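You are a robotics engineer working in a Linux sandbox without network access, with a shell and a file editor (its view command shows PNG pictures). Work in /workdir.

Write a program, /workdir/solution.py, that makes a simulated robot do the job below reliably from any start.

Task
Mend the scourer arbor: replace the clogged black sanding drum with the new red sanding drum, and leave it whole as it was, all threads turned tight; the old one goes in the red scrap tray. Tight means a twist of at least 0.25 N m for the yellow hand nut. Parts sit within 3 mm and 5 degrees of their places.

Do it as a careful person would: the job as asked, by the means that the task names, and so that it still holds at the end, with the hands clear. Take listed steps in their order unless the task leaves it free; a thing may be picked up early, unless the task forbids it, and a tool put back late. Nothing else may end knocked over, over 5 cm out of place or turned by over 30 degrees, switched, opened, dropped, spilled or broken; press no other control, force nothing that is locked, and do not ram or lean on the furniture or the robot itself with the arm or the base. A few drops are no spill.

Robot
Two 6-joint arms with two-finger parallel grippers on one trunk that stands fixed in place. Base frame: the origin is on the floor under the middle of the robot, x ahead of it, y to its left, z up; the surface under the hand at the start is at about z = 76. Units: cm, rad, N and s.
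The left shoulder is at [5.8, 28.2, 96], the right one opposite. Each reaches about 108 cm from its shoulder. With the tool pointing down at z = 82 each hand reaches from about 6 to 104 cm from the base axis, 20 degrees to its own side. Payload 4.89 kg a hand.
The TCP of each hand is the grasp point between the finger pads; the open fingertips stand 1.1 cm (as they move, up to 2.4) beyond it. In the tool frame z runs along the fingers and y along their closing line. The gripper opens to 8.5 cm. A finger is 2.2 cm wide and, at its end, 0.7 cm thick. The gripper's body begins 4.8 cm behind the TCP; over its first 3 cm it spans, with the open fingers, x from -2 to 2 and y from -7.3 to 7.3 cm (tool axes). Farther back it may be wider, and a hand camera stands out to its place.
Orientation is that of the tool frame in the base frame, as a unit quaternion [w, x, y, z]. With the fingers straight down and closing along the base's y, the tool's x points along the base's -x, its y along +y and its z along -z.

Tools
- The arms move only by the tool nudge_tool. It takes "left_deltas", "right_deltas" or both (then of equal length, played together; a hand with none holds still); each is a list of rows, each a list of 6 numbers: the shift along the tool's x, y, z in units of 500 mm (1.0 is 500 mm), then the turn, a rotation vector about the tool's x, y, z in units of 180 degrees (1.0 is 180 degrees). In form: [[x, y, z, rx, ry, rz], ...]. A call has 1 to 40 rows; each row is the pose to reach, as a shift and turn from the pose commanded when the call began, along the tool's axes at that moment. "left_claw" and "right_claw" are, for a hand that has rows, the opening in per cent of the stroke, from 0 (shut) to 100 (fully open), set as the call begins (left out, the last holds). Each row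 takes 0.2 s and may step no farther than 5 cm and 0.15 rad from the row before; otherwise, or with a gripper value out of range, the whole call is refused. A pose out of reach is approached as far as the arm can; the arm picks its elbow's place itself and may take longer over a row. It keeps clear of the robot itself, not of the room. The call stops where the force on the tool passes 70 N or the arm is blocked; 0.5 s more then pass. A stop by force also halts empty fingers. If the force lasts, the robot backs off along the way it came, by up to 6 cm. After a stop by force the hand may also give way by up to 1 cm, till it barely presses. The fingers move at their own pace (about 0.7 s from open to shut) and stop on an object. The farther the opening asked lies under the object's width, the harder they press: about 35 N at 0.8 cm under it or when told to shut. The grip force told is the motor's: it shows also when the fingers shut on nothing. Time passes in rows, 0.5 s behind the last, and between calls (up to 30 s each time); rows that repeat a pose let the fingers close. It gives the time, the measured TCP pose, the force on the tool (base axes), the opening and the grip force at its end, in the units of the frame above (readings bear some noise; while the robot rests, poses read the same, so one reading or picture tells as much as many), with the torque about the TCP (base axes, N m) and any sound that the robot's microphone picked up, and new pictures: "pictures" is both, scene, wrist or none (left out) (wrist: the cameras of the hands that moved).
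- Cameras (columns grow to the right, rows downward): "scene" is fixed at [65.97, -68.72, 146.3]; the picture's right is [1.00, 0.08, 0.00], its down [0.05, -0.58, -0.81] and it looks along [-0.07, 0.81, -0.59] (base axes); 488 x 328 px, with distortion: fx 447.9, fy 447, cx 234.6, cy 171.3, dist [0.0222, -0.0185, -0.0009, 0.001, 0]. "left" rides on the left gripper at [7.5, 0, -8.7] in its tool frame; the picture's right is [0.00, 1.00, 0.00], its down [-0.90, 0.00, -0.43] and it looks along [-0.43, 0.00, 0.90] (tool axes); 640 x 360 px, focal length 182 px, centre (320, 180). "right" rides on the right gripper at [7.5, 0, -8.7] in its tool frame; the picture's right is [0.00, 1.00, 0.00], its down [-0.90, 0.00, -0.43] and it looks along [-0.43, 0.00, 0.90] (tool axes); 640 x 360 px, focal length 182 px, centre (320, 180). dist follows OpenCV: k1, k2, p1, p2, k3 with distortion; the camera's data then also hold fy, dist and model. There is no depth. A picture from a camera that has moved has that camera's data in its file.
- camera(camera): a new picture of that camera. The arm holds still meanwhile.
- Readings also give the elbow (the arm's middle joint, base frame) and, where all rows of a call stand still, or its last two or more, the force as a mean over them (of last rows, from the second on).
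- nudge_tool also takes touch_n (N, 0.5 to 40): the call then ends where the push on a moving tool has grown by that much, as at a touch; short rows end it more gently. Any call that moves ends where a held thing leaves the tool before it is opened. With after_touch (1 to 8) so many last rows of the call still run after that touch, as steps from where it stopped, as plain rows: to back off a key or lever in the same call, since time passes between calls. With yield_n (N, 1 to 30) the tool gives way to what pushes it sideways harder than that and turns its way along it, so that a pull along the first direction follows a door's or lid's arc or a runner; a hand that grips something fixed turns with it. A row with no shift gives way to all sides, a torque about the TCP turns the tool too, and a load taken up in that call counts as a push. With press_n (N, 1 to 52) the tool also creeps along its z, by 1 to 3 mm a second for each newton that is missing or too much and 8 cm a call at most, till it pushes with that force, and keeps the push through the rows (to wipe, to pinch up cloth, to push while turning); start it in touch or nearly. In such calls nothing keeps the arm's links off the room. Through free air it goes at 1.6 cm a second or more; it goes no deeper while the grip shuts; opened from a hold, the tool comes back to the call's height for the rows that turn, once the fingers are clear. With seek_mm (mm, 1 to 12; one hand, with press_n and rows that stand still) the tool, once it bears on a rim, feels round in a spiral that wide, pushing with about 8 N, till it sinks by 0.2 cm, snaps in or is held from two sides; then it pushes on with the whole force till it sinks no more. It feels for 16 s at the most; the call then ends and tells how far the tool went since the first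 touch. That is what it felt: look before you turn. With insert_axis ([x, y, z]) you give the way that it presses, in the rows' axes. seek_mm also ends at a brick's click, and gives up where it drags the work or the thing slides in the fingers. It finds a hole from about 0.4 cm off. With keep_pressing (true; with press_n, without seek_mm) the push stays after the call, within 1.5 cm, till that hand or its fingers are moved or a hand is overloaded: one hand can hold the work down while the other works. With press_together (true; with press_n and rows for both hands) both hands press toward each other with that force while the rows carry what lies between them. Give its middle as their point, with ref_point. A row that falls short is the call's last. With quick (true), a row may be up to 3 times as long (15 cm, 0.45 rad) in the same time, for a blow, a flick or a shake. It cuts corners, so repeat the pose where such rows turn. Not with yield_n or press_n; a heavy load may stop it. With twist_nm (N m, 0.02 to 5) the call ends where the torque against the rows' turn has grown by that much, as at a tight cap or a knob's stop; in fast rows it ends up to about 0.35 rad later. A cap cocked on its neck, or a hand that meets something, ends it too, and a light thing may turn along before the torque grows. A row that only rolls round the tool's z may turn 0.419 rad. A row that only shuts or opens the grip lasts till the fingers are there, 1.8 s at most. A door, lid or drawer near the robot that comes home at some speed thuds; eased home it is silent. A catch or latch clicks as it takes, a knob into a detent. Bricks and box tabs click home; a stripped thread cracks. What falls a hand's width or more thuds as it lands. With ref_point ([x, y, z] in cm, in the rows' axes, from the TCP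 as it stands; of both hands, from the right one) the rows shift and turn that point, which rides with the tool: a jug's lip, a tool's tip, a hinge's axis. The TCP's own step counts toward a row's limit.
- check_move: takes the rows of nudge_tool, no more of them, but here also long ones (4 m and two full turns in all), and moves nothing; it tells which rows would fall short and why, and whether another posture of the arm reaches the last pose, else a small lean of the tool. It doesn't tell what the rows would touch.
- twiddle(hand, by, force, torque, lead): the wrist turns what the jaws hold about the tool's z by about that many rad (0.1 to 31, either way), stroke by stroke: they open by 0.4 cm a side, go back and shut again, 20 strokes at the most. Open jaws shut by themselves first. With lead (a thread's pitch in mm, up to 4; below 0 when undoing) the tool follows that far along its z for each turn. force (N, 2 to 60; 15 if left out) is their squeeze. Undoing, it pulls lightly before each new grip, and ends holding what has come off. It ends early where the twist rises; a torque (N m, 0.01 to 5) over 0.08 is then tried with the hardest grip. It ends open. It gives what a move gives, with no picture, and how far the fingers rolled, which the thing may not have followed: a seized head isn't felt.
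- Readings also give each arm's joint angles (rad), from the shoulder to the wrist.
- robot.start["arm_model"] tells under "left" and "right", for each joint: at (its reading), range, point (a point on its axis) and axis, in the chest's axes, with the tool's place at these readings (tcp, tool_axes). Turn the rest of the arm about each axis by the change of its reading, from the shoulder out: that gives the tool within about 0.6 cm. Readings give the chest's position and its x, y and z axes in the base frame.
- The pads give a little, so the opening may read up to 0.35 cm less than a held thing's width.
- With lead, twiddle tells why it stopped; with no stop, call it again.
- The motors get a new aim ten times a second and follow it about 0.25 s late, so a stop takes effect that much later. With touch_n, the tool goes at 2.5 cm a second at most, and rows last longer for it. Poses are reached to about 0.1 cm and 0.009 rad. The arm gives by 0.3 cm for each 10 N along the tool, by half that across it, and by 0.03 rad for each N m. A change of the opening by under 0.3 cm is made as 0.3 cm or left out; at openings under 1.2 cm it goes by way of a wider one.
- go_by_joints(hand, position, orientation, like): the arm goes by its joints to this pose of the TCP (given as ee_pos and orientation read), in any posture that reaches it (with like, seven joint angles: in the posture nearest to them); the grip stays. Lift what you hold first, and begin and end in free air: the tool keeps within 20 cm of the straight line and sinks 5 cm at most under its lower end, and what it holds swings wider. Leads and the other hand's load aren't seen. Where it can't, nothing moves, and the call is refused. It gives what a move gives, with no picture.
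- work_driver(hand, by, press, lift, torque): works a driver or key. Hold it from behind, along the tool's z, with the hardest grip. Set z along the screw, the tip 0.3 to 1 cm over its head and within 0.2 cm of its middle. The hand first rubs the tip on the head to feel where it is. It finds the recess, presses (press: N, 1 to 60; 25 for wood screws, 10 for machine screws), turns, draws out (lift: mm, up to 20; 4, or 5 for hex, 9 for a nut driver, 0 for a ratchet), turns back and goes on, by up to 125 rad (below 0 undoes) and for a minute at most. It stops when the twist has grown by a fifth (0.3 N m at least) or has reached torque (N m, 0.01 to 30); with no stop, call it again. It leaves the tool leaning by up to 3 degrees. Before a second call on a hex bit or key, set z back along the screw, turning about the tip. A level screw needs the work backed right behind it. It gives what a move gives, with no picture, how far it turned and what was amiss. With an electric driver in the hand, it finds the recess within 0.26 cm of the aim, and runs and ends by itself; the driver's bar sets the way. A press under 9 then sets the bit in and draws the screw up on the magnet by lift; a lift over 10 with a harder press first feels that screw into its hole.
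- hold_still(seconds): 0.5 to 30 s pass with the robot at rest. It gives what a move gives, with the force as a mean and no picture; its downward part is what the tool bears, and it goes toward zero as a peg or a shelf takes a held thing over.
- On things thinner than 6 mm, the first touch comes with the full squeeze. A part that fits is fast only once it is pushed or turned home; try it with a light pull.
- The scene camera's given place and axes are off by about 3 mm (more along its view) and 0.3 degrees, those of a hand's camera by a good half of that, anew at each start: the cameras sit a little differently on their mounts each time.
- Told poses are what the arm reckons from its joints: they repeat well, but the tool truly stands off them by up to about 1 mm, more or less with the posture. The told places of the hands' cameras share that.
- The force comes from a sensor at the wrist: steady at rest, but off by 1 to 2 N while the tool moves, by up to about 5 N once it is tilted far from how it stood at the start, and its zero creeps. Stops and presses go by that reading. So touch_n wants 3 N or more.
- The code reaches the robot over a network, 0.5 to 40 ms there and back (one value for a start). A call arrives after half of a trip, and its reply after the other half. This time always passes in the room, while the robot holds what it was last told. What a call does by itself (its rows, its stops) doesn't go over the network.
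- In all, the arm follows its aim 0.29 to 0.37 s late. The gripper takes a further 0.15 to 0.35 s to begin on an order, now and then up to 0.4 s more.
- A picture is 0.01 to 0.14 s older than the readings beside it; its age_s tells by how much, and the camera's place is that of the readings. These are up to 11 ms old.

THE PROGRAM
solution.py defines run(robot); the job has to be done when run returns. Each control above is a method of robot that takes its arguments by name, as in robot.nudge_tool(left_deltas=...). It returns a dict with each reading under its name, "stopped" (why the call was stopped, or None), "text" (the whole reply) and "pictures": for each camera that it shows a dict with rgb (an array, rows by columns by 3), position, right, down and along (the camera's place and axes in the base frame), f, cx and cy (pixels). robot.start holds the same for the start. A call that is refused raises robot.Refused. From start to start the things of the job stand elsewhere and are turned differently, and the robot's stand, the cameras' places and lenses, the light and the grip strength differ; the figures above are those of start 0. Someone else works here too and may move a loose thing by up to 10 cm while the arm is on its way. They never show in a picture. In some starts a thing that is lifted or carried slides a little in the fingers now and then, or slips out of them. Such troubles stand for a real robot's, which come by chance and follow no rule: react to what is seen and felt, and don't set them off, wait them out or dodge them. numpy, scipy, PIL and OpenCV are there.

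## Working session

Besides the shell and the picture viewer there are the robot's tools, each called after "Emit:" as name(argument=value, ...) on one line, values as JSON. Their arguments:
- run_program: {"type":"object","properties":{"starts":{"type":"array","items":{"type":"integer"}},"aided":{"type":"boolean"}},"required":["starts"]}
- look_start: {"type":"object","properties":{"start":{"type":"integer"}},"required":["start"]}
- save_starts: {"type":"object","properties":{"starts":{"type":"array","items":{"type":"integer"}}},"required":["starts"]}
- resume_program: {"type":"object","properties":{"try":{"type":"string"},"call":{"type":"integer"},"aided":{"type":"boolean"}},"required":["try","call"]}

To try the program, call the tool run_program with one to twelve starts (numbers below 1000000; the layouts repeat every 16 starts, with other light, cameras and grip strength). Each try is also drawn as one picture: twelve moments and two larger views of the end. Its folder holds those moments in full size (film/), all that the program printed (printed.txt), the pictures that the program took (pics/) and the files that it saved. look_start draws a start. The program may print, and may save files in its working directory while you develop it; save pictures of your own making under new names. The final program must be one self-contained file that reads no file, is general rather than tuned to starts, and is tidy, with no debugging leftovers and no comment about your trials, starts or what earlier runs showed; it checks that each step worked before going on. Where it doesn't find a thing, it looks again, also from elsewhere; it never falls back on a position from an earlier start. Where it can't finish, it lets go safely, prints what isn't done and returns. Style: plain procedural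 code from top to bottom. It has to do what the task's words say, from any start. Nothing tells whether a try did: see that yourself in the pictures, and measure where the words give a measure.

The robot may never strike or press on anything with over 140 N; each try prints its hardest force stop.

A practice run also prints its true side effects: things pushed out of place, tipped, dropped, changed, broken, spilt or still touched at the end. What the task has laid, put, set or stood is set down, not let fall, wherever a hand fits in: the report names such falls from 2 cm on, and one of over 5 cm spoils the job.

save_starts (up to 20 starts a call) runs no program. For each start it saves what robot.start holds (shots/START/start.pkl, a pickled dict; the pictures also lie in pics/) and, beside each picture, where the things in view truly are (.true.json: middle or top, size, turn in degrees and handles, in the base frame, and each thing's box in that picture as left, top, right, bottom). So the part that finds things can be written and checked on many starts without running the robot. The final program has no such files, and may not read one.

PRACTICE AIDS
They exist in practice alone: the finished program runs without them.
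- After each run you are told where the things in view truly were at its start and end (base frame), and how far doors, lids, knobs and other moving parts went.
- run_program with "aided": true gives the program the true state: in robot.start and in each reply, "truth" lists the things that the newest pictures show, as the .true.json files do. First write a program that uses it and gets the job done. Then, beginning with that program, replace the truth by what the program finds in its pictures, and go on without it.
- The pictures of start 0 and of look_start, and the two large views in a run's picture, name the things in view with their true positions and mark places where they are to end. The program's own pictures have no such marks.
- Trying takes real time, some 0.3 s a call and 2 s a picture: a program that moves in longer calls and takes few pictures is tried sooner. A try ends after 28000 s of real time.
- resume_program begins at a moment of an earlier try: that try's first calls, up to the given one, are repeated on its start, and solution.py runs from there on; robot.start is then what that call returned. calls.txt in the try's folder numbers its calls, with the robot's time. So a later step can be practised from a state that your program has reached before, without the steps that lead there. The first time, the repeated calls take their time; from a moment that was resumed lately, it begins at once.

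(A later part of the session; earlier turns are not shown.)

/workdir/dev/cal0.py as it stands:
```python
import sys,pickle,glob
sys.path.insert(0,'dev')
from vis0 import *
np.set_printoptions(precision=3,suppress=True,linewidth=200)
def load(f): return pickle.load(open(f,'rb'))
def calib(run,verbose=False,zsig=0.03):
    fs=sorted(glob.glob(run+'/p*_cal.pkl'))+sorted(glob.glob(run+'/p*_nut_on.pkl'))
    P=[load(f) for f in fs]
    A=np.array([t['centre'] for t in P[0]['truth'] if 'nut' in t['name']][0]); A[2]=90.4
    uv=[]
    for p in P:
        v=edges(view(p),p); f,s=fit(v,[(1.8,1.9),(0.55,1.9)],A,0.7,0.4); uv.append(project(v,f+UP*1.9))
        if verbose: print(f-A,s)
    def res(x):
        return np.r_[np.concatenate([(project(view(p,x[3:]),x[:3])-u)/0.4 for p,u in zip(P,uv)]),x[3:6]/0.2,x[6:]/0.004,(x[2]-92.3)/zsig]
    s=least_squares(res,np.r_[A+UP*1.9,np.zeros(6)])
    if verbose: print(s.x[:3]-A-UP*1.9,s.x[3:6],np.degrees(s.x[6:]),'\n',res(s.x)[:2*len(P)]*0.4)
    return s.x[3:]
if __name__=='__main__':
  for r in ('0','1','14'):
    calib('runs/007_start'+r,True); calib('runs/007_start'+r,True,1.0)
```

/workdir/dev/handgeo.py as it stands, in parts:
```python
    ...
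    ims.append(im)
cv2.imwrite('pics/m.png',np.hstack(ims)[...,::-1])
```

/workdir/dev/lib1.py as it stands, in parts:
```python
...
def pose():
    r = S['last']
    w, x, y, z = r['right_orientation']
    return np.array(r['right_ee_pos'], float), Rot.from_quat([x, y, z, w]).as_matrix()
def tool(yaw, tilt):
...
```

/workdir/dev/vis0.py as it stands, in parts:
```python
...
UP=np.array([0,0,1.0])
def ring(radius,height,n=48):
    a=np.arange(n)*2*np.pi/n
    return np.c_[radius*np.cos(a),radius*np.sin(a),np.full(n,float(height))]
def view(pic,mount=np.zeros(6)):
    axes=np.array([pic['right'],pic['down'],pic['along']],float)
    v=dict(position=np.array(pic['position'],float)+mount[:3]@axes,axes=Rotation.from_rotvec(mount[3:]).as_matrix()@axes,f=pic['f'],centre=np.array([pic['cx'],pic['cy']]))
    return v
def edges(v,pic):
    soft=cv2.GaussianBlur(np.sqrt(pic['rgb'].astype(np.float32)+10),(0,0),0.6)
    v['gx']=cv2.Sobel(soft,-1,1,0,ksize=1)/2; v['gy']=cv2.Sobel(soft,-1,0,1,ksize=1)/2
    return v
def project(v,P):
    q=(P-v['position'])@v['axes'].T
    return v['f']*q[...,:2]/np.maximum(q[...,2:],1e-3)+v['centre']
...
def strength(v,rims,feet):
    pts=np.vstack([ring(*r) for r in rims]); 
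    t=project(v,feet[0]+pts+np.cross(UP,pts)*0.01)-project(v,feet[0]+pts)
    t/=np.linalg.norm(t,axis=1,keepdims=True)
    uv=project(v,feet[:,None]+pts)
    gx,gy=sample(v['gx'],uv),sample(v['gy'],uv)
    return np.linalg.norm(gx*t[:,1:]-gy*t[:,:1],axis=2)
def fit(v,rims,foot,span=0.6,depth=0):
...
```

```bash
cd /workdir && cat > dev/geo.py <<'E'
import sys,pickle,glob
sys.path.insert(0,'dev')
from cal0 import *
from PIL import Image,ImageDraw
G={'nut':(1.9,[(1.8,1.9),(0.55,1.9)]),'flange':(1,[(2.1,1),(0.65,1)]),'felt':(2,[(2.7,2),(0.65,2)]),'sp':(1.2,[(1.6,1.2),(0.65,1.2)]),'blue':(2.4,[(1.65,2.4),(0.65,2.4)]),'red':(3,[(1.85,3),(0.65,3)]),'black':(3,[(1.85,3),(0.65,3)])}
key={'sp':'spacer','red':'new red'}
ims=[]
M={r:calib('runs/007_start'+r) for r in ('0','14','1')}
for n,(h,rims) in G.items():
  row=[]
  for r in ('0','14'):
    for f in sorted(glob.glob(f'runs/007_start{r}/p*_{n}*_at.pkl')+glob.glob(f'runs/007_start{r}/p*_{n}*_free.pkl'))[-2:]:
        p=load(f); v=edges(view(p,M[r]),p)
        tcp=np.array(p['state']['right_ee_pos'])
        c=min([np.array(t['centre']) for t in p['truth'] if key.get(n,n) in t['name'] and 'size' in t],key=lambda c:np.linalg.norm(c-tcp))
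        foot,s=fit(v,rims,c-UP*h/2,0.5)
        # picture with model
        uv=project(v,foot+UP*h); k=5; x0,y0=int(uv[0])-58,int(uv[1])-62
        im=Image.fromarray(p['rgb']).crop((x0,y0,x0+116,y0+124)).resize((116*k,124*k),Image.BICUBIC)
        d=ImageDraw.Draw(im)
        for rr in rims:
            for q in (project(v,foot+ring(*rr))-[x0,y0])*k: d.ellipse([q[0]-1,q[1]-1,q[0]+1,q[1]+1],fill=(0,255,0))
        row.append(im)
        # radial profile at the top height
        rs=np.arange(0.3,3.3,0.02)
        pr=np.array([np.median(strength(v,[(x,h)],foot[None])) for x in rs])
        pk=[(round(rs[i],2),round(float(pr[i]),2)) for i in range(1,len(rs)-1) if pr[i]>pr[i-1] and pr[i]>=pr[i+1] and pr[i]>0.25]
        print(f[5:],foot-c+UP*h/2,round(s,2),[(float(a),b) for a,b in pk])
  ims.append(row)
W=Image.new('RGB',(7*580//2,4*620//2))
for i,row in enumerate(ims):
    for j,im in enumerate(row): W.paste(im.resize((290,310)),(i*290,j*310))
W.save('pics/m.png')
E
python dev/geo.py
```

```text
007_start0/p011_nut_free.pkl [-0.044 -0.051 -0.   ] 1.57 [(0.56, 3.84), (1.8, 1.37)]
007_start0/p099_nut_at.pkl [-0.036 -0.088 -0.   ] 1.56 [(0.32, 0.35), (0.54, 3.74), (1.82, 1.37)]
007_start14/p011_nut_free.pkl [ 0.107 -0.017 -0.   ] 1.39 [(0.54, 3.02), (1.8, 1.06)]
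007_start14/p098_nut_at.pkl [ 0.088 -0.02  -0.   ] 1.38 [(0.52, 2.9), (1.78, 1.03), (1.82, 1.03)]
007_start0/p017_flange_free.pkl [-0.008 -0.139  0.   ] 1.39 [(0.64, 2.7), (2.02, 1.52), (2.82, 0.31), (2.86, 0.35)]
007_start0/p093_flange_at.pkl [-0.009 -0.109  0.   ] 1.41 [(0.66, 2.68), (2.02, 1.58)]
007_start14/p017_flange_free.pkl [0.072 0.116 0.   ] 1.16 [(0.64, 2.13), (2.0, 1.23), (2.84, 0.25)]
007_start14/p092_flange_at.pkl [0.051 0.1   0.   ] 1.21 [(0.64, 2.21), (2.0, 1.25)]
007_start0/p023_felt_free.pkl [-0.068 -0.101  0.   ] 1.42 [(0.6, 4.05), (2.62, 1.61), (2.82, 0.38)]
007_start0/p087_felt_at.pkl [-0.036 -0.125  0.   ] 1.42 [(0.6, 3.93), (2.62, 1.69), (2.82, 0.29)]
007_start14/p023_felt_free.pkl [0.08  0.125 0.   ] 1.24 [(0.6, 2.93), (2.54, 1.07), (2.6, 1.1)]
007_start14/p085_felt_at.pkl [0.088 0.1   0.   ] 1.27 [(0.58, 3.4), (2.54, 1.11), (2.6, 1.12), (2.66, 1.11)]
007_start0/p060_sp1_at.pkl [-0.063 -0.249  0.   ] 1.7 [(0.38, 0.34), (0.6, 3.33), (1.58, 2.75)]
007_start0/p081_sp2_at.pkl [ 0.008 -0.088  0.   ] 2.02 [(0.66, 5.05), (1.56, 3.31)]
007_start14/p065_sp1_at.pkl [ 0.063 -0.06   0.   ] 1.4 [(0.58, 2.83), (1.56, 1.88)]
007_start14/p078_sp2_at.pkl [0.1  0.06 0.  ] 1.81 [(0.34, 0.34), (0.62, 4.61), (1.56, 3.03)]
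007_start0/p071_blue_at.pkl [-0.009 -0.204 -0.   ] 1.18 [(0.58, 2.67), (0.78, 0.88), (1.58, 1.65), (2.1, 1.37), (2.14, 1.37)]
007_start0/p074_blue_at.pkl [-0.036 -0.16  -0.   ] 1.18 [(0.6, 2.5), (0.78, 0.91), (1.58, 1.53), (2.14, 1.33)]
007_start14/p035_blue_free.pkl [ 0.053  0.107 -0.   ] 0.89 [(0.54, 1.02), (0.62, 1.2), (1.5, 0.97), (1.6, 0.73), (2.06, 1.01), (2.3, 0.36)]
007_start14/p071_blue_at.pkl [ 0.053 -0.009 -0.   ] 0.92 [(0.34, 0.47), (0.6, 1.87), (0.78, 0.72), (1.54, 1.14), (2.08, 1.12), (2.14, 1.03)]
007_start0/p053_red_at.pkl [-0.027 -0.196  0.   ] 1.28 [(0.6, 2.44), (0.78, 1.02), (1.86, 1.42), (2.4, 0.87), (2.56, 0.57)]
007_start14/p053_red_at.pkl [ 0.051 -0.02   0.   ] 1.14 [(0.6, 1.94), (0.78, 0.77), (1.82, 1.25), (2.34, 0.73), (2.52, 0.59)]
007_start14/p058_red_at.pkl [ 0.08  -0.008  0.   ] 1.12 [(0.6, 1.92), (0.78, 0.79), (1.82, 1.22), (2.36, 0.76), (2.48, 0.62)]
007_start0/p047_black_free.pkl [ 0.    -0.211  0.   ] 0.82 [(0.64, 1.45), (2.44, 0.59), (2.52, 0.55)]
007_start14/p047_black_free.pkl [ 0.1   -0.044  0.   ] 0.79 [(0.66, 1.26), (2.38, 0.59), (2.46, 0.6)]
```

View /workdir/pics/m.png

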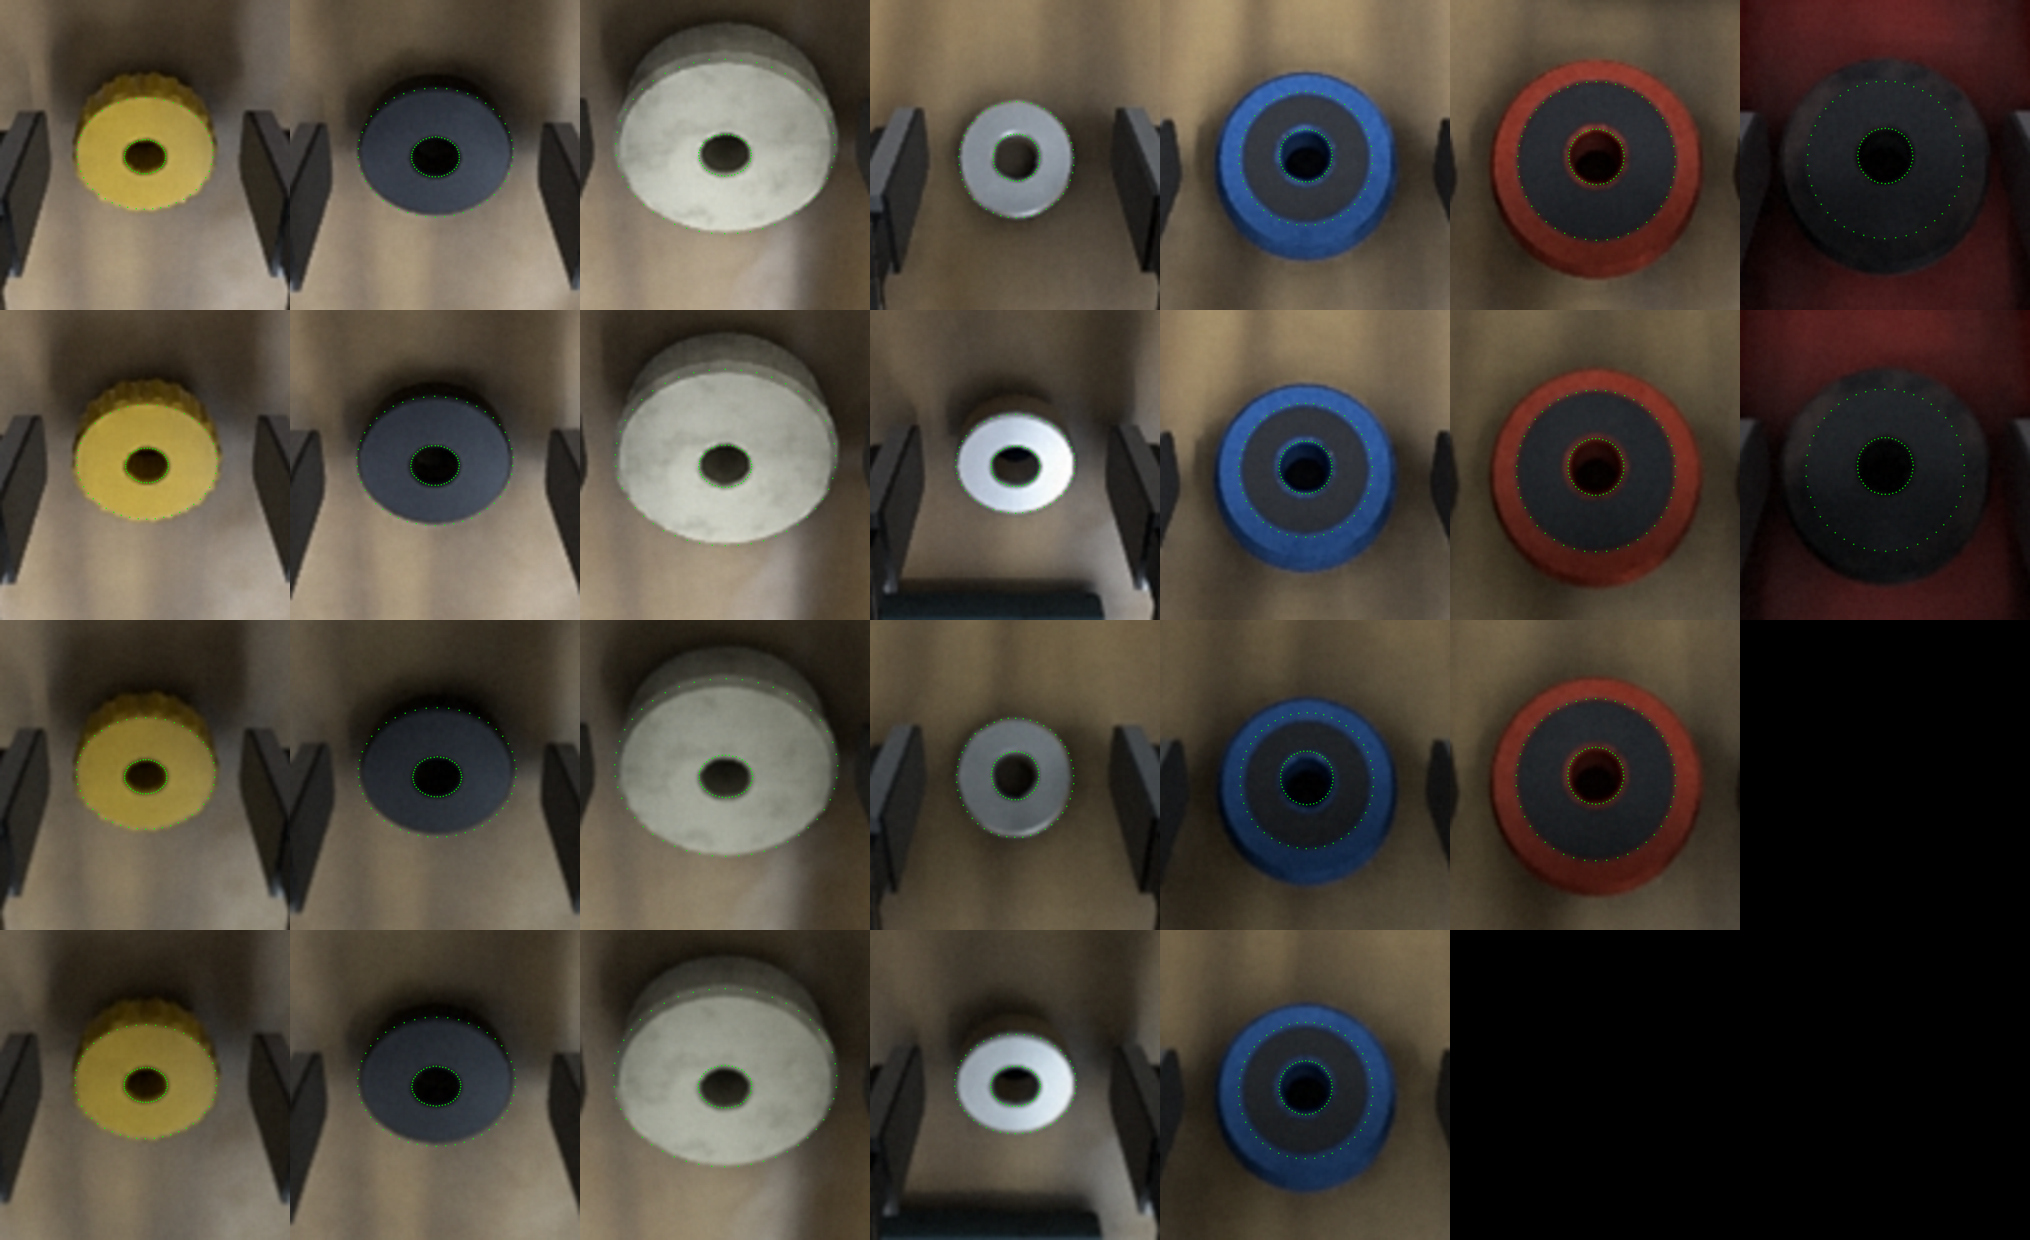

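```bash
cd /workdir && cat > dev/main.py <<'E'
"""Mends the scourer arbor with the right arm.

The nut and the parts under it are taken off and parked on the bench, the clogged drum goes
into the scrap tray, and the stack is rebuilt on the new drum and screwed tight.
Lengths are in cm and angles in degrees. A part's place is the middle of its foot.
"""
import itertools

import cv2
import numpy as np
from scipy import ndimage
from scipy.optimize import least_squares
from scipy.spatial.transform import Rotation

UP = np.array([0.0, 0.0, 1.0])
BENCH = 76.0
SHOULDER = np.array([5.8, -28.2])
WOOD = np.array([0.17, -0.29, 4.7])  # log red/green, log blue/green and log brightness
ROD = 16.3  # height of the rod's end and of the tight nut's top
THREAD_START = 15.3  # height of the nut's foot where its thread begins to bite
PITCH_MM = 1.5
TWIST = 0.4
OPEN = 8.5
HOVER = 4.5
TRIES = 6

# A posture is the hand's yaw and tilt. The low parts are held aslant, so the rod passes the palm.
UPRIGHT = (-90.0, 0.0)
SLANTED = (-90.0, 45.0)

# seat: height of the foot on the arbor. rims: radii of the edges on the top face. bands: radii
# and colours on the top face. low: height of the fingertips over the foot. squeeze: how far the
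# jaws are set under the width; little for soft parts, whose hole would close up.
NUT = dict(width=3.8, height=1.9, seat=14.4, rims=(1.81, 0.55), bands=((1.2, "yellow"),),
           posture=UPRIGHT, low=0.45, squeeze=1.0)
FLANGE = dict(width=4.2, height=1.0, seat=13.4, rims=(2.02, 0.65), bands=((1.4, "dark"),),
              posture=UPRIGHT, low=0.22, squeeze=1.0)
FELT = dict(width=5.6, height=2.0, seat=11.4, rims=(2.6, 0.6), bands=((1.3, "pale"), (2.1, "pale")),
            posture=UPRIGHT, low=0.3, squeeze=0.4)
SPACER = dict(width=3.2, height=1.2, rims=(1.57, 0.62), bands=((1.1, "pale"),), low=0.22, squeeze=1.0)
DRUM = dict(width=5.6, height=3.0, seat=3.6, posture=SLANTED, low=0.3)
PARTS = {
    "nut": NUT,
    "flange": FLANGE,
    "felt bob": FELT,
    "upper spacer": dict(SPACER, seat=10.2, posture=UPRIGHT),
    "blue drum": dict(DRUM, width=5.0, height=2.4, seat=7.8, rims=(1.57, 2.12, 0.6),
                      bands=((1.1, "grey"), (1.95, "blue")), squeeze=0.5),
    "lower spacer": dict(SPACER, seat=6.6, posture=SLANTED),
    "old drum": dict(DRUM, rims=(2.45, 0.65), bands=((1.2, "dark"), (2.1, "dark")), squeeze=1.0),
    "new drum": dict(DRUM, rims=(1.84, 2.38, 0.6), bands=((1.3, "grey"), (2.2, "red")), squeeze=0.5),
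}
KEPT = ["nut", "flange", "felt bob", "upper spacer", "blue drum", "lower spacer"]
TRAY_RADIUS, TRAY_HEIGHT, TRAY_FLOOR = 8.0, 3.0, 0.4
PLATE_RADIUS, PLATE_HEIGHT = 7.5, 1.0
UNKNOWN_HEIGHT = 12.0  # assumed for whatever stands beyond the part of the bench that was seen
FINGER_ROW = 203  # the fingers show below this row of the hand camera's picture
VIEWPOINTS = [(-4, -10, 32), (-4, 14, 30), (4, -24, 28), (3, 4, 27), (-12, -2, 32)]

now = {}


class Trouble(Exception):
    """A step didn't work; it can be tried again after a new look."""


class Failed(Exception):
    """The job can't be finished."""


# ---------------------------------------------------------------- moving

def call(control, **arguments):
    now["reply"] = getattr(now["robot"], control)(**arguments)
    return now["reply"]


def pose(hand="right"):
    w, x, y, z = now["reply"][hand + "_orientation"]
    return np.array(now["reply"][hand + "_ee_pos"], float), Rotation.from_quat([x, y, z, w]).as_matrix()


def tool_axes(posture):
    return Rotation.from_euler("ZY", posture, degrees=True).as_matrix() @ np.diag([-1.0, 1.0, -1.0])


def read_posture():
    """The hand's yaw, counted on past a half turn as the wrist is wound, and its tilt."""
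    axes = pose()[1]
    joints = now["reply"]["right_joint angles"]
    yaw = np.degrees(np.arctan2(-axes[0, 1], axes[1, 1]))
    yaw += 360 * round((np.degrees(joints[0] - joints[-1]) - yaw) / 360)
    return np.array([yaw, np.degrees(np.arctan2(axes[2, 0], -axes[2, 2]))])


def fingertip(opening):
    """How far the fingertips stand beyond the TCP; they swing forward as they close."""
    return np.sqrt(5.67 ** 2 - (opening / 2 - 0.55) ** 2) - 3.2


def gripping():
    return now["reply"]["right_grip_force"] > 1.2 and now["reply"]["right_gripper_width"] > 2.5


def play(rows, **options):
    """Runs rows on the right arm. Tells whether they ended at a touch that was asked for."""
    stopped = call("nudge_tool", right_deltas=[list(map(float, row)) for row in rows], **options)["stopped"]
    if now["held"] and (not gripping() or "left the tool" in (stopped or "")):
        raise Trouble("it slipped in the fingers")
    if stopped and not options.keys() & {"touch_n", "press_n", "twist_nm", "right_claw"}:
        raise Trouble("the arm was stopped on its way")
    return bool(stopped)


def move(target, posture, step=3.5):
    """Goes in a straight line to a place of the TCP, turning the hand on the way."""
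    for _ in range(6):
        start, axes = pose()
        begin = read_posture()
        turn = np.array(posture) - begin
        count = int(max(np.linalg.norm(target - start) / step, np.linalg.norm(turn) / 7.5)) + 1
        rows = []
        for share in np.arange(1, min(count, 22) + 1) / count:
            rotation = Rotation.from_matrix(axes.T @ tool_axes(begin + share * turn))
            rows.append(np.r_[axes.T @ (target - start) * share / 50, rotation.as_rotvec() / np.pi])
        play(rows + rows[-1:])
        if count <= 22:
            return


def shift(way, step, **options):
    """Shifts the hand without turning it. Tells whether it ended at a touch."""
    count = min(int(np.linalg.norm(way) / step) + 1, 38)
    rows = [np.r_[pose()[1].T @ way * k / count / 50, 0, 0, 0] for k in range(1, count + 1)]
    return play(rows + rows[-1:], **options)


def set_jaws(opening):
    now["held"] = None
    play(np.zeros((4, 6)), right_claw=float(np.clip(100 * opening / OPEN, 0, 100)))


def clear_left_arm():
    start, axes = pose("left")
    way = axes.T @ (np.array([30.0, 40.0, BENCH + 46]) - start)
    count = int(np.linalg.norm(way) / 3.5) + 1
    call("nudge_tool", left_deltas=[[*(way * k / count / 50), 0, 0, 0] for k in range(1, count + 1)])


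# ---------------------------------------------------------------- keeping clear of things

def hand_points(opening):
    """Points that fill slices through the fingers, the palm, the camera and the wrist (tool axes)."""
    half = opening / 2
    slices = [(fingertip(opening), -1.1, 1.1, half + 0.7), (-1.5, -1.3, 1.3, half + 1.8),
              (-4.8, -2, 2, half + 3.1), (-8, -2, 2, half + 3.1), (-8, -5.6, 9.7, 3.8),
              (-12, -5.6, 9.7, 3.8), (-17, -5, 5, 5), (-23, -5, 5, 5)]
    return np.array([(x, y, z) for z, back, front, side in slices
                     for x in np.linspace(back, front, int(front - back) // 2 + 2)
                     for y in np.linspace(-side, side, 7)])


def intrusions(tcp, posture, opening, margin, but=None):
    """For each point of the hand, how deep it would lie under the top of something near it."""
    points = tcp + hand_points(opening) @ tool_axes(posture).T
    cells = np.round(points[:, :2] - now["arbor"][:2]).astype(int) + 60
    heights = np.where(now["free"][tuple(np.clip(cells, 0, 120).T)], -np.inf, UNKNOWN_HEIGHT)
    discs = [(now["arbor"], 2.8, ROD), (now["arbor"], PLATE_RADIUS - margin, PLATE_HEIGHT)]
    discs += [(place, PARTS[name]["width"] / 2, PARTS[name]["height"])
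              for name, place in now["places"].items() if name != but]
    if now["tray"] is not None and but != "tray":
        discs.append((now["tray"], TRAY_RADIUS - margin, TRAY_HEIGHT))
    for centre, radius, height in discs:
        near = np.linalg.norm(points[:, :2] - centre[:2], axis=1) < radius + margin
        heights[near] = np.maximum(heights[near], height)
    return now["arbor"][2] + heights - points[:, 2]


def travel(target, posture):
    """Goes up as far as is needed to clear everything on the way, across, and down."""
    start, begin = pose()[0], read_posture()
    opening = now["reply"]["right_gripper_width"]
    level = max(start[2], target[2], now["arbor"][2] + HOVER + 2.5)
    for share in np.linspace(0, 1, 25):
        tcp = np.r_[start[:2] + share * (target - start)[:2], level]
        level += max(0, 2.7 + intrusions(tcp, begin + share * (posture - begin), opening, 2.5).max())
    step = 2.2 if now["held"] else 3.5
    if level > start[2] + 0.3:
        shift(UP * (level - start[2]), step)
    move(np.r_[target[:2], level], posture, step)
    if level > target[2] + 0.05:
        move(target, posture, step)


def grip_offset(name, tilt):
    """Where the foot of a well held part is, from the TCP, in the tool's axes."""
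    part = PARTS[name]
    corner = np.array([-1.1 if tilt > 10 else 0.0, 0.0, fingertip(part["width"])])
    return corner - tool_axes((0, tilt)).T @ UP * part["low"]


def grip_point(name, place, posture):
    return place - tool_axes(posture) @ grip_offset(name, posture[1])


def crowding(name, place, posture, but=None):
    """Zero where the open hand has room around a part at this place."""
    depths = intrusions(grip_point(name, place, posture), posture, PARTS[name]["width"] + 2, 0.8, but or name)
    return np.maximum(depths + 0.5, 0).sum()


def postures_at(place, tilt):
    """The postures of one tilt that the wrist can take at a place, the usual one first."""
    bearing = np.degrees(np.arctan2(place[1] - SHOULDER[1], place[0] - SHOULDER[0]))
    yaws = [-90, -105, -120, -135] if tilt > 10 else sorted(range(-180, 211, 15), key=lambda yaw: abs(yaw + 90))
    return [(float(yaw), tilt) for yaw in yaws if abs(yaw - bearing) < 162]


def parking_spots(name, posture):
    """A few bare spots near the arbor where the hand can put a part down and take it up again."""
    arbor = now["arbor"]
    spots = grid(arbor, 30, 1.0)
    disc = np.vstack([ring(radius, 0, 20) for radius in (1, 2.5, 4, 5)])
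    spots = spots[share_of(now["overview"], "wood", spots, disc) > 0.93]
    reach = max(np.linalg.norm(arbor[:2] - SHOULDER), 72)
    spots = spots[np.linalg.norm(spots[:, :2] - SHOULDER, axis=1) < reach]
    for other, place in now["places"].items():
        if other != name:
            spots = spots[np.linalg.norm(spots - place, axis=1) > 9.5]
    inland = now["inland"][tuple((np.round(spots - arbor)[:, :2].astype(int) + 60).T)]
    chosen = []
    for spot in spots[np.argsort(np.linalg.norm(spots - arbor, axis=1) - 0.7 * np.minimum(inland, 12))]:
        apart = all(np.linalg.norm(spot - other) > 8 for other in chosen)
        if apart and crowding(name, spot, posture) + crowding(name, spot, PARTS[name]["posture"]) == 0:
            chosen.append(spot)
            if len(chosen) == 3:
                break
    return chosen


# ---------------------------------------------------------------- seeing

def ramp(values, zero, one):
    return np.clip((values - zero) / (one - zero), 0, 1)


def ring(radius, height, count=16):
    angles = np.arange(count) * 2 * np.pi / count
    return np.c_[radius * np.cos(angles), radius * np.sin(angles), np.full(count, float(height))]


def grid(centre, span, step):
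    offsets = np.arange(-span, span + step / 2, step)
    return centre + np.stack(np.meshgrid(offsets, offsets, [0.0], indexing="ij"), -1).reshape(-1, 3)


def placed_camera(picture, mount):
    """A picture's camera, corrected by a shift and a turn of its mount."""
    axes = np.array([picture["right"], picture["down"], picture["along"]], float)
    return dict(position=picture["position"] + mount[:3] @ axes,
                axes=Rotation.from_rotvec(mount[3:]).as_matrix() @ axes,
                focal=picture["f"], centre=np.array([picture["cx"], picture["cy"]]))


def analyse(picture):
    """A picture's camera, its edges, and how well each pixel fits each colour of the job."""
    rgb = cv2.GaussianBlur(picture["rgb"].astype(np.float32), (0, 0), 0.5)
    logs = np.log(rgb + 4)
    tint = np.dstack([logs[..., 0] - logs[..., 1], logs[..., 2] - logs[..., 1], logs.mean(axis=2)])
    red, blue, light = np.moveaxis(tint - now["wood"].astype(np.float32), 2, 0)
    grey = ramp(blue - red, 0.14, 0.26) * ramp(red, -0.42, -0.32) * ramp(red, 0.2, 0.1)
    colours = dict(wood=ramp(np.abs(blue - red), 0.33, 0.22) * ramp(np.abs(red), 0.2, 0.13) * ramp(light, -1.6, -1.2),
                   yellow=ramp(blue, -0.2, -0.4) * ramp(np.abs(red), 0.28, 0.18),
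                   red=ramp(red, 0.2, 0.38),
                   blue=ramp(blue - red, 0.8, 1.05),
                   teal=ramp(red, -0.24, -0.32) * ramp(blue, 0.15, 0.28) * ramp(blue, 0.65, 0.55),
                   grey=grey, pale=grey * ramp(light, -0.5, -0.2), dark=grey * ramp(light, -0.3, -0.55),
                   light=light, tint=tint)
    slopes = [cv2.Sobel(np.sqrt(rgb + 10), -1, *order, ksize=1) / 2 for order in ((1, 0), (0, 1))]
    return dict(placed_camera(picture, now["mount"]), picture=picture, colours=colours, slopes=slopes)


def look():
    return analyse(now["robot"].camera(camera="right")["pictures"]["right"])


def project(view, points):
    local = (points - view["position"]) @ view["axes"].T
    return view["focal"] * local[..., :2] / np.maximum(local[..., 2:], 1e-3) + view["centre"]


def sample(image, pixels):
    """An image's values at a table of pixel positions; zero outside it."""
    pixels = np.clip(pixels - 0.5, -9, 9999).astype(np.float32)
    return np.concatenate([cv2.remap(image, pixels[k:k + 30000], None, cv2.INTER_LINEAR)
                           for k in range(0, len(pixels), 30000)])


def share_of(view, colour, places, points):
    """For each place, the mean of a colour over points that are given from that place."""
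    return sample(view["colours"][colour], project(view, places[:, None] + points)).mean(axis=1)


def hide_fingers(view):
    for colour in view["colours"].values():
        colour[FINGER_ROW:] = 0
    return view


def face_match(view, name, places):
    """For each place, how well the picture shows the colours of the part's top face there."""
    part = PARTS[name]
    return np.min([share_of(view, colour, places, ring(radius, part["height"]))
                   for radius, colour in part["bands"]], axis=0)


def rim_strength(view, name, places):
    """For each place and each point on the part's rims, the slope of the picture across the rim."""
    part = PARTS[name]
    points = np.vstack([ring(radius, part["height"], 48) for radius in part["rims"]])
    middle = places.mean(axis=0)
    along = project(view, middle + points + 0.01 * np.cross(UP, points)) - project(view, middle + points)
    along /= np.linalg.norm(along, axis=1, keepdims=True)
    pixels = project(view, places[:, None] + points)
    across = sample(view["slopes"][0], pixels) * along[:, 1:] - sample(view["slopes"][1], pixels) * along[:, :1]
    return np.linalg.norm(across, axis=2)


def fit_part(view, name, guess, span, depth=0.0):
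    """The place near a guess, and within depth of its height, where the rims lie best on the edges."""
    sight = guess + UP * PARTS[name]["height"] - view["position"]
    ways = np.array([[1, 0, 0], [0, 1, 0], 5 * sight / abs(sight[2])])
    step, sideways, deep = 0.08, round(span / 0.08), round(depth / 0.4)
    place = guess
    for _ in range(4):
        offsets = itertools.product(*[range(-count, count + 1) for count in (sideways, sideways, deep)])
        places = place + step * np.array(list(offsets)) @ ways
        place = places[np.sqrt(rim_strength(view, name, places)).mean(axis=1).argmax()]
        step, sideways, deep = step / 2.2, 2, 2 if depth else 0
    sharp = (rim_strength(view, name, place[None]) > 0.3).mean()
    return place if sharp > 0.6 and face_match(view, name, place[None])[0] > 0.5 else None


def on_ground(places):
    """The same places, set on the bench, the arbor's plate or the tray's floor, and which lie in the tray."""
    in_tray = np.zeros(len(places), bool)
    if now["tray"] is not None:
        in_tray = np.linalg.norm((places - now["tray"])[:, :2], axis=1) < 4.5
    on_plate = np.linalg.norm((places - now["arbor"])[:, :2], axis=1) < 5.5
    return np.c_[places[:, :2], now["arbor"][2] + TRAY_FLOOR * in_tray + PLATE_HEIGHT * on_plate], in_tray


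def find_loose(view, name, centre, span, taken=()):
    """The place where a part lies flat within span of a centre and apart from taken places, or None."""
    part = PARTS[name]
    places = on_ground(grid(centre, span, 0.35))[0]
    wanted = face_match(view, name, places) > 0.55
    wanted &= np.linalg.norm((places - now["arbor"])[:, :2], axis=1) > 2.5
    for other in taken:
        wanted &= np.linalg.norm((places - other)[:, :2], axis=1) > 2.5
    if not wanted.any():
        return None
    places, in_tray = on_ground(places[wanted])
    around = ring(part["width"] / 2 + 0.8, part["height"])
    ground = np.where(in_tray, share_of(view, "red", places, around), share_of(view, "wood", places, around))
    ground += share_of(view, "teal", places, around) * (np.linalg.norm(places - now["arbor"], axis=1) < 11)
    hole = (share_of(view, "light", places, ring(1.15, part["height"]))
            - share_of(view, "light", places, ring(0.2, part["height"], 4)))
    scores = face_match(view, name, places) * ramp(ground, 0.1, 0.6) * ramp(hole, -0.1, 0.2)
    best = np.argmax(scores + 0.1 * hole)
    return places[best] if scores[best] > 0.55 else None


def find_on_rod(view, name):
    """The part's place on the arbor's rod, or None."""
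    heights = np.arange(PARTS[name]["seat"] - 0.3, ROD + 0.5, 0.05)
    places = now["arbor"] + heights[:, None] * UP
    strength = rim_strength(view, name, places)
    scores = np.sqrt(strength).mean(axis=1) * (face_match(view, name, places) > 0.55)
    best = scores.argmax()
    return places[best] if scores[best] > 0 and (strength[best] > 0.3).mean() > 0.5 else None


def bench_map(view, colour, height, step):
    """The largest patch of a colour, seen from above at a height, on a grid around the arbor."""
    places = grid(now["arbor"] + UP * height, 60, step)
    side = round(np.sqrt(len(places)))
    seen = sample(view["colours"][colour], project(view, places).reshape(side, side, 2)) > 0.5
    labels, count = ndimage.label(ndimage.binary_opening(seen))
    largest = 1 + np.bincount(labels.ravel(), minlength=2)[1:].argmax()
    return ndimage.binary_fill_holes(labels == largest), places.reshape(side, side, 3)


def find_tray(view):
    """The middle of the tray's foot, if the whole tray is in the picture."""
    patch, places = bench_map(view, "red", TRAY_HEIGHT / 2, 0.25)
    if not patch.any():
        return None
    outline = places[patch]
    centre, sides, _ = cv2.minAreaRect(outline[:, :2].astype(np.float32))
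    pixels = project(view, outline)
    whole = pixels.min() > 2 and pixels[:, 0].max() < 638 and pixels[:, 1].max() < FINGER_ROW - 2
    return np.r_[centre, now["arbor"][2]] if whole and 8.5 < min(sides) and 11.5 < max(sides) < 19 else None


def find_arbor(views):
    """The arbor's rough place, from its plate, its blue drum and its nut, or None."""
    places = grid(np.array([60.0, 0.0, BENCH]), 45, 0.75)
    scores = [share_of(view, "teal", places, ring(4.3, PLATE_HEIGHT))
              + share_of(view, "yellow", places, ring(1.1, ROD, 8))
              + share_of(view, "blue", places, ring(1.0, 9.0, 8)) / 2
              + share_of(view, "wood", places, ring(9.5, 0)) / 2 for view in views]
    best = np.sum(scores, axis=0).argmax()
    return places[best] if np.max(scores, axis=0)[best] > 1.25 else None


def survey(name, may_be_on_rod):
    """Finds the tray and the loose parts anew, and looks from more places until it sees the named part."""
    places = now["places"]
    now["on rod"] = None
    for number, viewpoint in enumerate(VIEWPOINTS):
        if now["reply"]["right_gripper_width"] < OPEN - 0.5 and not now["held"]:
            travel(pose()[0] + UP * 0.5, read_posture())
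        travel(now["arbor"] + viewpoint, (0.0, 0.0))
        view = hide_fingers(look())
        if number == 0:
            now["overview"] = view
        tray = find_tray(view)
        now["tray"] = now["tray"] if tray is None else tray
        found = {other: find_loose(view, other, place, 1.4) for other, place in places.items()}
        if may_be_on_rod and found.get(name) is None:
            now["on rod"] = find_on_rod(view, name)
        for other in [*places, name]:
            if found.get(other) is None and not (other == name and now["on rod"] is not None):
                taken = [place for place in found.values() if place is not None]
                centre, span = (now["arbor"], 42) if other == name else (places[other], 12)
                found[other] = find_loose(view, other, centre, span, taken)
        places.update({other: place for other, place in found.items() if place is not None})
        if now["on rod"] is not None:
            places.pop(name, None)
        if (now["on rod"] is not None or found[name] is not None) and now["tray"] is not None:
            return
    raise Failed(f"the {name if now['tray'] is not None else 'tray'} was not found")
E
```

```text
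(no output)
```

```bash
cd /workdir && cat > dev/test_vis.py <<'E'
import sys,pickle,glob,json,time
sys.path.insert(0,'dev')
import main as m, numpy as np, cv2
from cal0 import calib
np.set_printoptions(precision=2,suppress=True,linewidth=200)
def load(f): return pickle.load(open(f,'rb'))
m.now.update(wood=m.WOOD.copy(),mount=np.zeros(6),tray=None,places={})
worst=[]
for s in range(36):
    d=load(f'shots/{s}/start.pkl')
    T={}
    for c in ('scene','right','left'):
        for t in json.load(open(f'shots/{s}/pics/000_{c}.true.json'))['things']:
            if 'centre' in t: T[t['name']]=np.array(t['centre'])
    A=np.r_[T['yellow hand nut'][:2],76]
    m.now['wood']=m.WOOD.copy()
    V=[m.analyse(p) for p in d['pictures'].values()]
    a=m.find_arbor(V)
    each=[m.find_arbor([v]) for v in V]
    m.now['arbor']=A
    v=m.analyse(d['pictures']['right'])
    tint=m.sample(v['colours']['tint'],m.project(v,A+np.vstack([m.ring(r,0,40) for r in (9,11,13)]))[None])[0]
    m.now['wood']=m.WOOD+np.median(tint,0)
    v=m.hide_fingers(m.analyse(d['pictures']['right']))
    tr=m.find_tray(v); rd=m.find_loose(v,'new drum',A,42)
    fp=[n for n in m.PARTS if n!='new drum' and m.find_loose(v,n,A,42) is not None]
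    nut=m.find_on_rod(v,'nut')
    print(s,None if a is None else (a-A)[:2],[None if e is None else round(float(np.linalg.norm(e-A)),1) for e in each],'tray',None if tr is None else (tr-A-[-10,25,0])[:2],'red',None if rd is None else (rd-T['new red sanding drum'])[:2],fp,None if nut is None else round(nut[2]-90.4,2))
E
python dev/test_vis.py
```

```text
0 [-0.25 -0.5 ] [2.1, 1.1, 2.0] tray [-0.5   0.12] red None ['flange'] -0.3
1 [0.5 0.5] [1.1, 1.1, 2.2] tray [0.25 0.5 ] red None [] None
2 [ 0.  -0.5] [2.0, 0.5, 1.8] tray [0.38 0.38] red None [] None
3 [ 0.25 -0.5 ] [1.3, 1.8, 1.1] tray [-0.25  0.75] red None ['flange'] 0.05
4 [ 0.25 -1.  ] [2.5, 1.8, 1.3] tray [0.75 0.  ] red None [] None
5 [-0.25 -1.25] [2.8, 1.3, 2.5] tray [0.12 0.38] red None [] None
6 [-0.25 -1.25] [2.1, 1.6, 2.0] tray [-0.38  0.12] red None [] -0.3
7 [-0.25 -1.  ] [1.8, 2.0, 1.6] tray [-0.25  0.5 ] red None ['flange'] -0.25
8 [-0.75 -0.25] [0.5, 1.9, 1.5] tray [-0.5   0.12] red None ['flange'] -0.3
9 [-0.25 -1.25] [2.0, 1.1, 1.8] tray [0.12 0.12] red None ['flange'] -0.3
10 [-0.75 -1.25] [2.9, 1.5, 1.2] tray [-0.02 -0.31] red None ['flange'] None
11 [-0.5  -1.25] [2.8, 1.3, 1.8] tray [0.38 0.12] red None ['flange'] -0.1
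12 [-0.5 -1. ] [1.8, 2.2, 1.3] tray [0.25 0.  ] red None [] None
13 [-0.5  -1.25] [2.1, 1.3, 1.8] tray [-0.25  0.12] red None [] -0.3
14 [0.5  0.25] [0.7, 1.3, 1.0] tray None red None ['flange'] 0.1
15 [-0.25 -1.25] [1.3, 2.0, 1.8] tray [ 0.25 -0.  ] red None ['flange'] -0.2
16 [-0.25 -0.5 ] [2.0, 1.3, 1.8] tray [0.   0.62] red None ['flange'] 0.05
17 [-0.25 -0.25] [2.5, 2.5, 1.3] tray [ 0.38 -0.12] red None [] None
18 [ 0.   -1.25] [1.2, 2.0, 2.3] tray [0.38 0.62] red None ['flange'] -0.1
19 [-0.5  -1.25] [3.5, 1.3, 1.8] tray [0.  0.5] red None [] 0.0
20 [-0.5 -1. ] [2.5, 1.3, 1.8] tray [0.61 0.03] red None [] None
21 [-0.25 -1.25] [2.1, None, 2.0] tray [0.25 0.77] red None [] None
22 [-0.25  0.25] [1.0, 1.3, 1.8] tray [0.5 0.5] red None ['flange'] 0.1
23 [-0.25 -1.  ] [1.8, 1.4, 1.3] tray [-0.12  0.88] red None ['flange'] 0.1
24 [-0.75 -0.25] [1.9, 0.8, 2.1] tray [0.12 0.25] red None [] None
25 [-0.25 -1.25] [1.3, 1.3, 1.8] tray [ 0.25 -0.25] red None [] -0.3
26 [-1.5  1. ] [1.8, 2.0, 1.2] tray [0.12 0.62] red None ['flange'] None
27 [ 0.25 -1.25] [1.3, 0.7, 1.8] tray [0.12 0.25] red None ['flange'] -0.1
28 [ 0.25 -0.25] [1.8, 2.2, 1.3] tray [ 0.5  -0.12] red None ['flange'] None
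29 [-0.5  -1.25] [2.8, 1.3, 1.1] tray [0.12 0.25] red None ['flange'] -0.15
30 [-0.25  0.25] [0.4, 1.3, 1.8] tray None red None ['flange'] 0.1
31 [-0.25 -0.5 ] [2.1, 1.6, 1.8] tray [-0.12  0.5 ] red None ['flange'] -0.15
32 [-0.25 -1.25] [2.8, 1.3, 2.0] tray [0.   0.75] red None ['flange'] 0.1
33 [-0.25  0.5 ] [1.1, 1.0, 2.0] tray [0.75 0.12] red None [] None
34 [ 0.   -1.25] [2.0, 1.5, 1.8] tray [-0.12 -0.25] red None [] -0.3
35 [ 0.25 -1.25] [1.3, 2.1, 1.8] tray [0.38 0.  ] red None [] -0.3
```

```bash
cd /workdir && cat > dev/showmaps.py <<'E'
import sys,pickle
sys.path.insert(0,'dev')
import main as m, numpy as np, cv2
def load(f):
    d=pickle.load(open(f,'rb'))
    return d['pictures']['right'] if 'pictures' in d else d
def paint(v):
    C=v['colours']; out=np.zeros(C['wood'].shape+(3,))
    for k,c in dict(wood=(120,80,30),grey=(110,110,110),pale=(145,145,145),dark=(-60,-110,0),yellow=(255,255,0),red=(255,0,0),blue=(0,0,255),teal=(0,200,160)).items(): out+=C[k][...,None]*np.array(c)
    return np.clip(out,0,255).astype(np.uint8)
if __name__=='__main__':
    ims=[]
    for f in sys.argv[1:]:
        p=load(f); m.now.update(wood=m.WOOD.copy(),mount=np.zeros(6))
        v=m.analyse(p); t=v['colours']['tint'][v['colours']['wood']>0.5]; m.now['wood']=m.WOOD+np.median(t,0)
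        v=m.analyse(p)
        ims.append(np.hstack([p['rgb'][:240,130:600],paint(v)[:240,130:600]]))
    im=np.vstack([np.hstack(ims[i:i+2]) for i in range(0,len(ims),2)])
    cv2.imwrite('pics/m.png',im[...,::-1])
E
python dev/showmaps.py runs/007_start0/p049_overview.pkl runs/007_start14/p049_overview.pkl runs/007_start1/p049_overview.pkl shots/8/start.pkl runs/007_start0/p085_felt_look.pkl runs/007_start1/p001_overview.pkl shots/27/start.pkl shots/21/start.pkl
```

```text
(no output)
```

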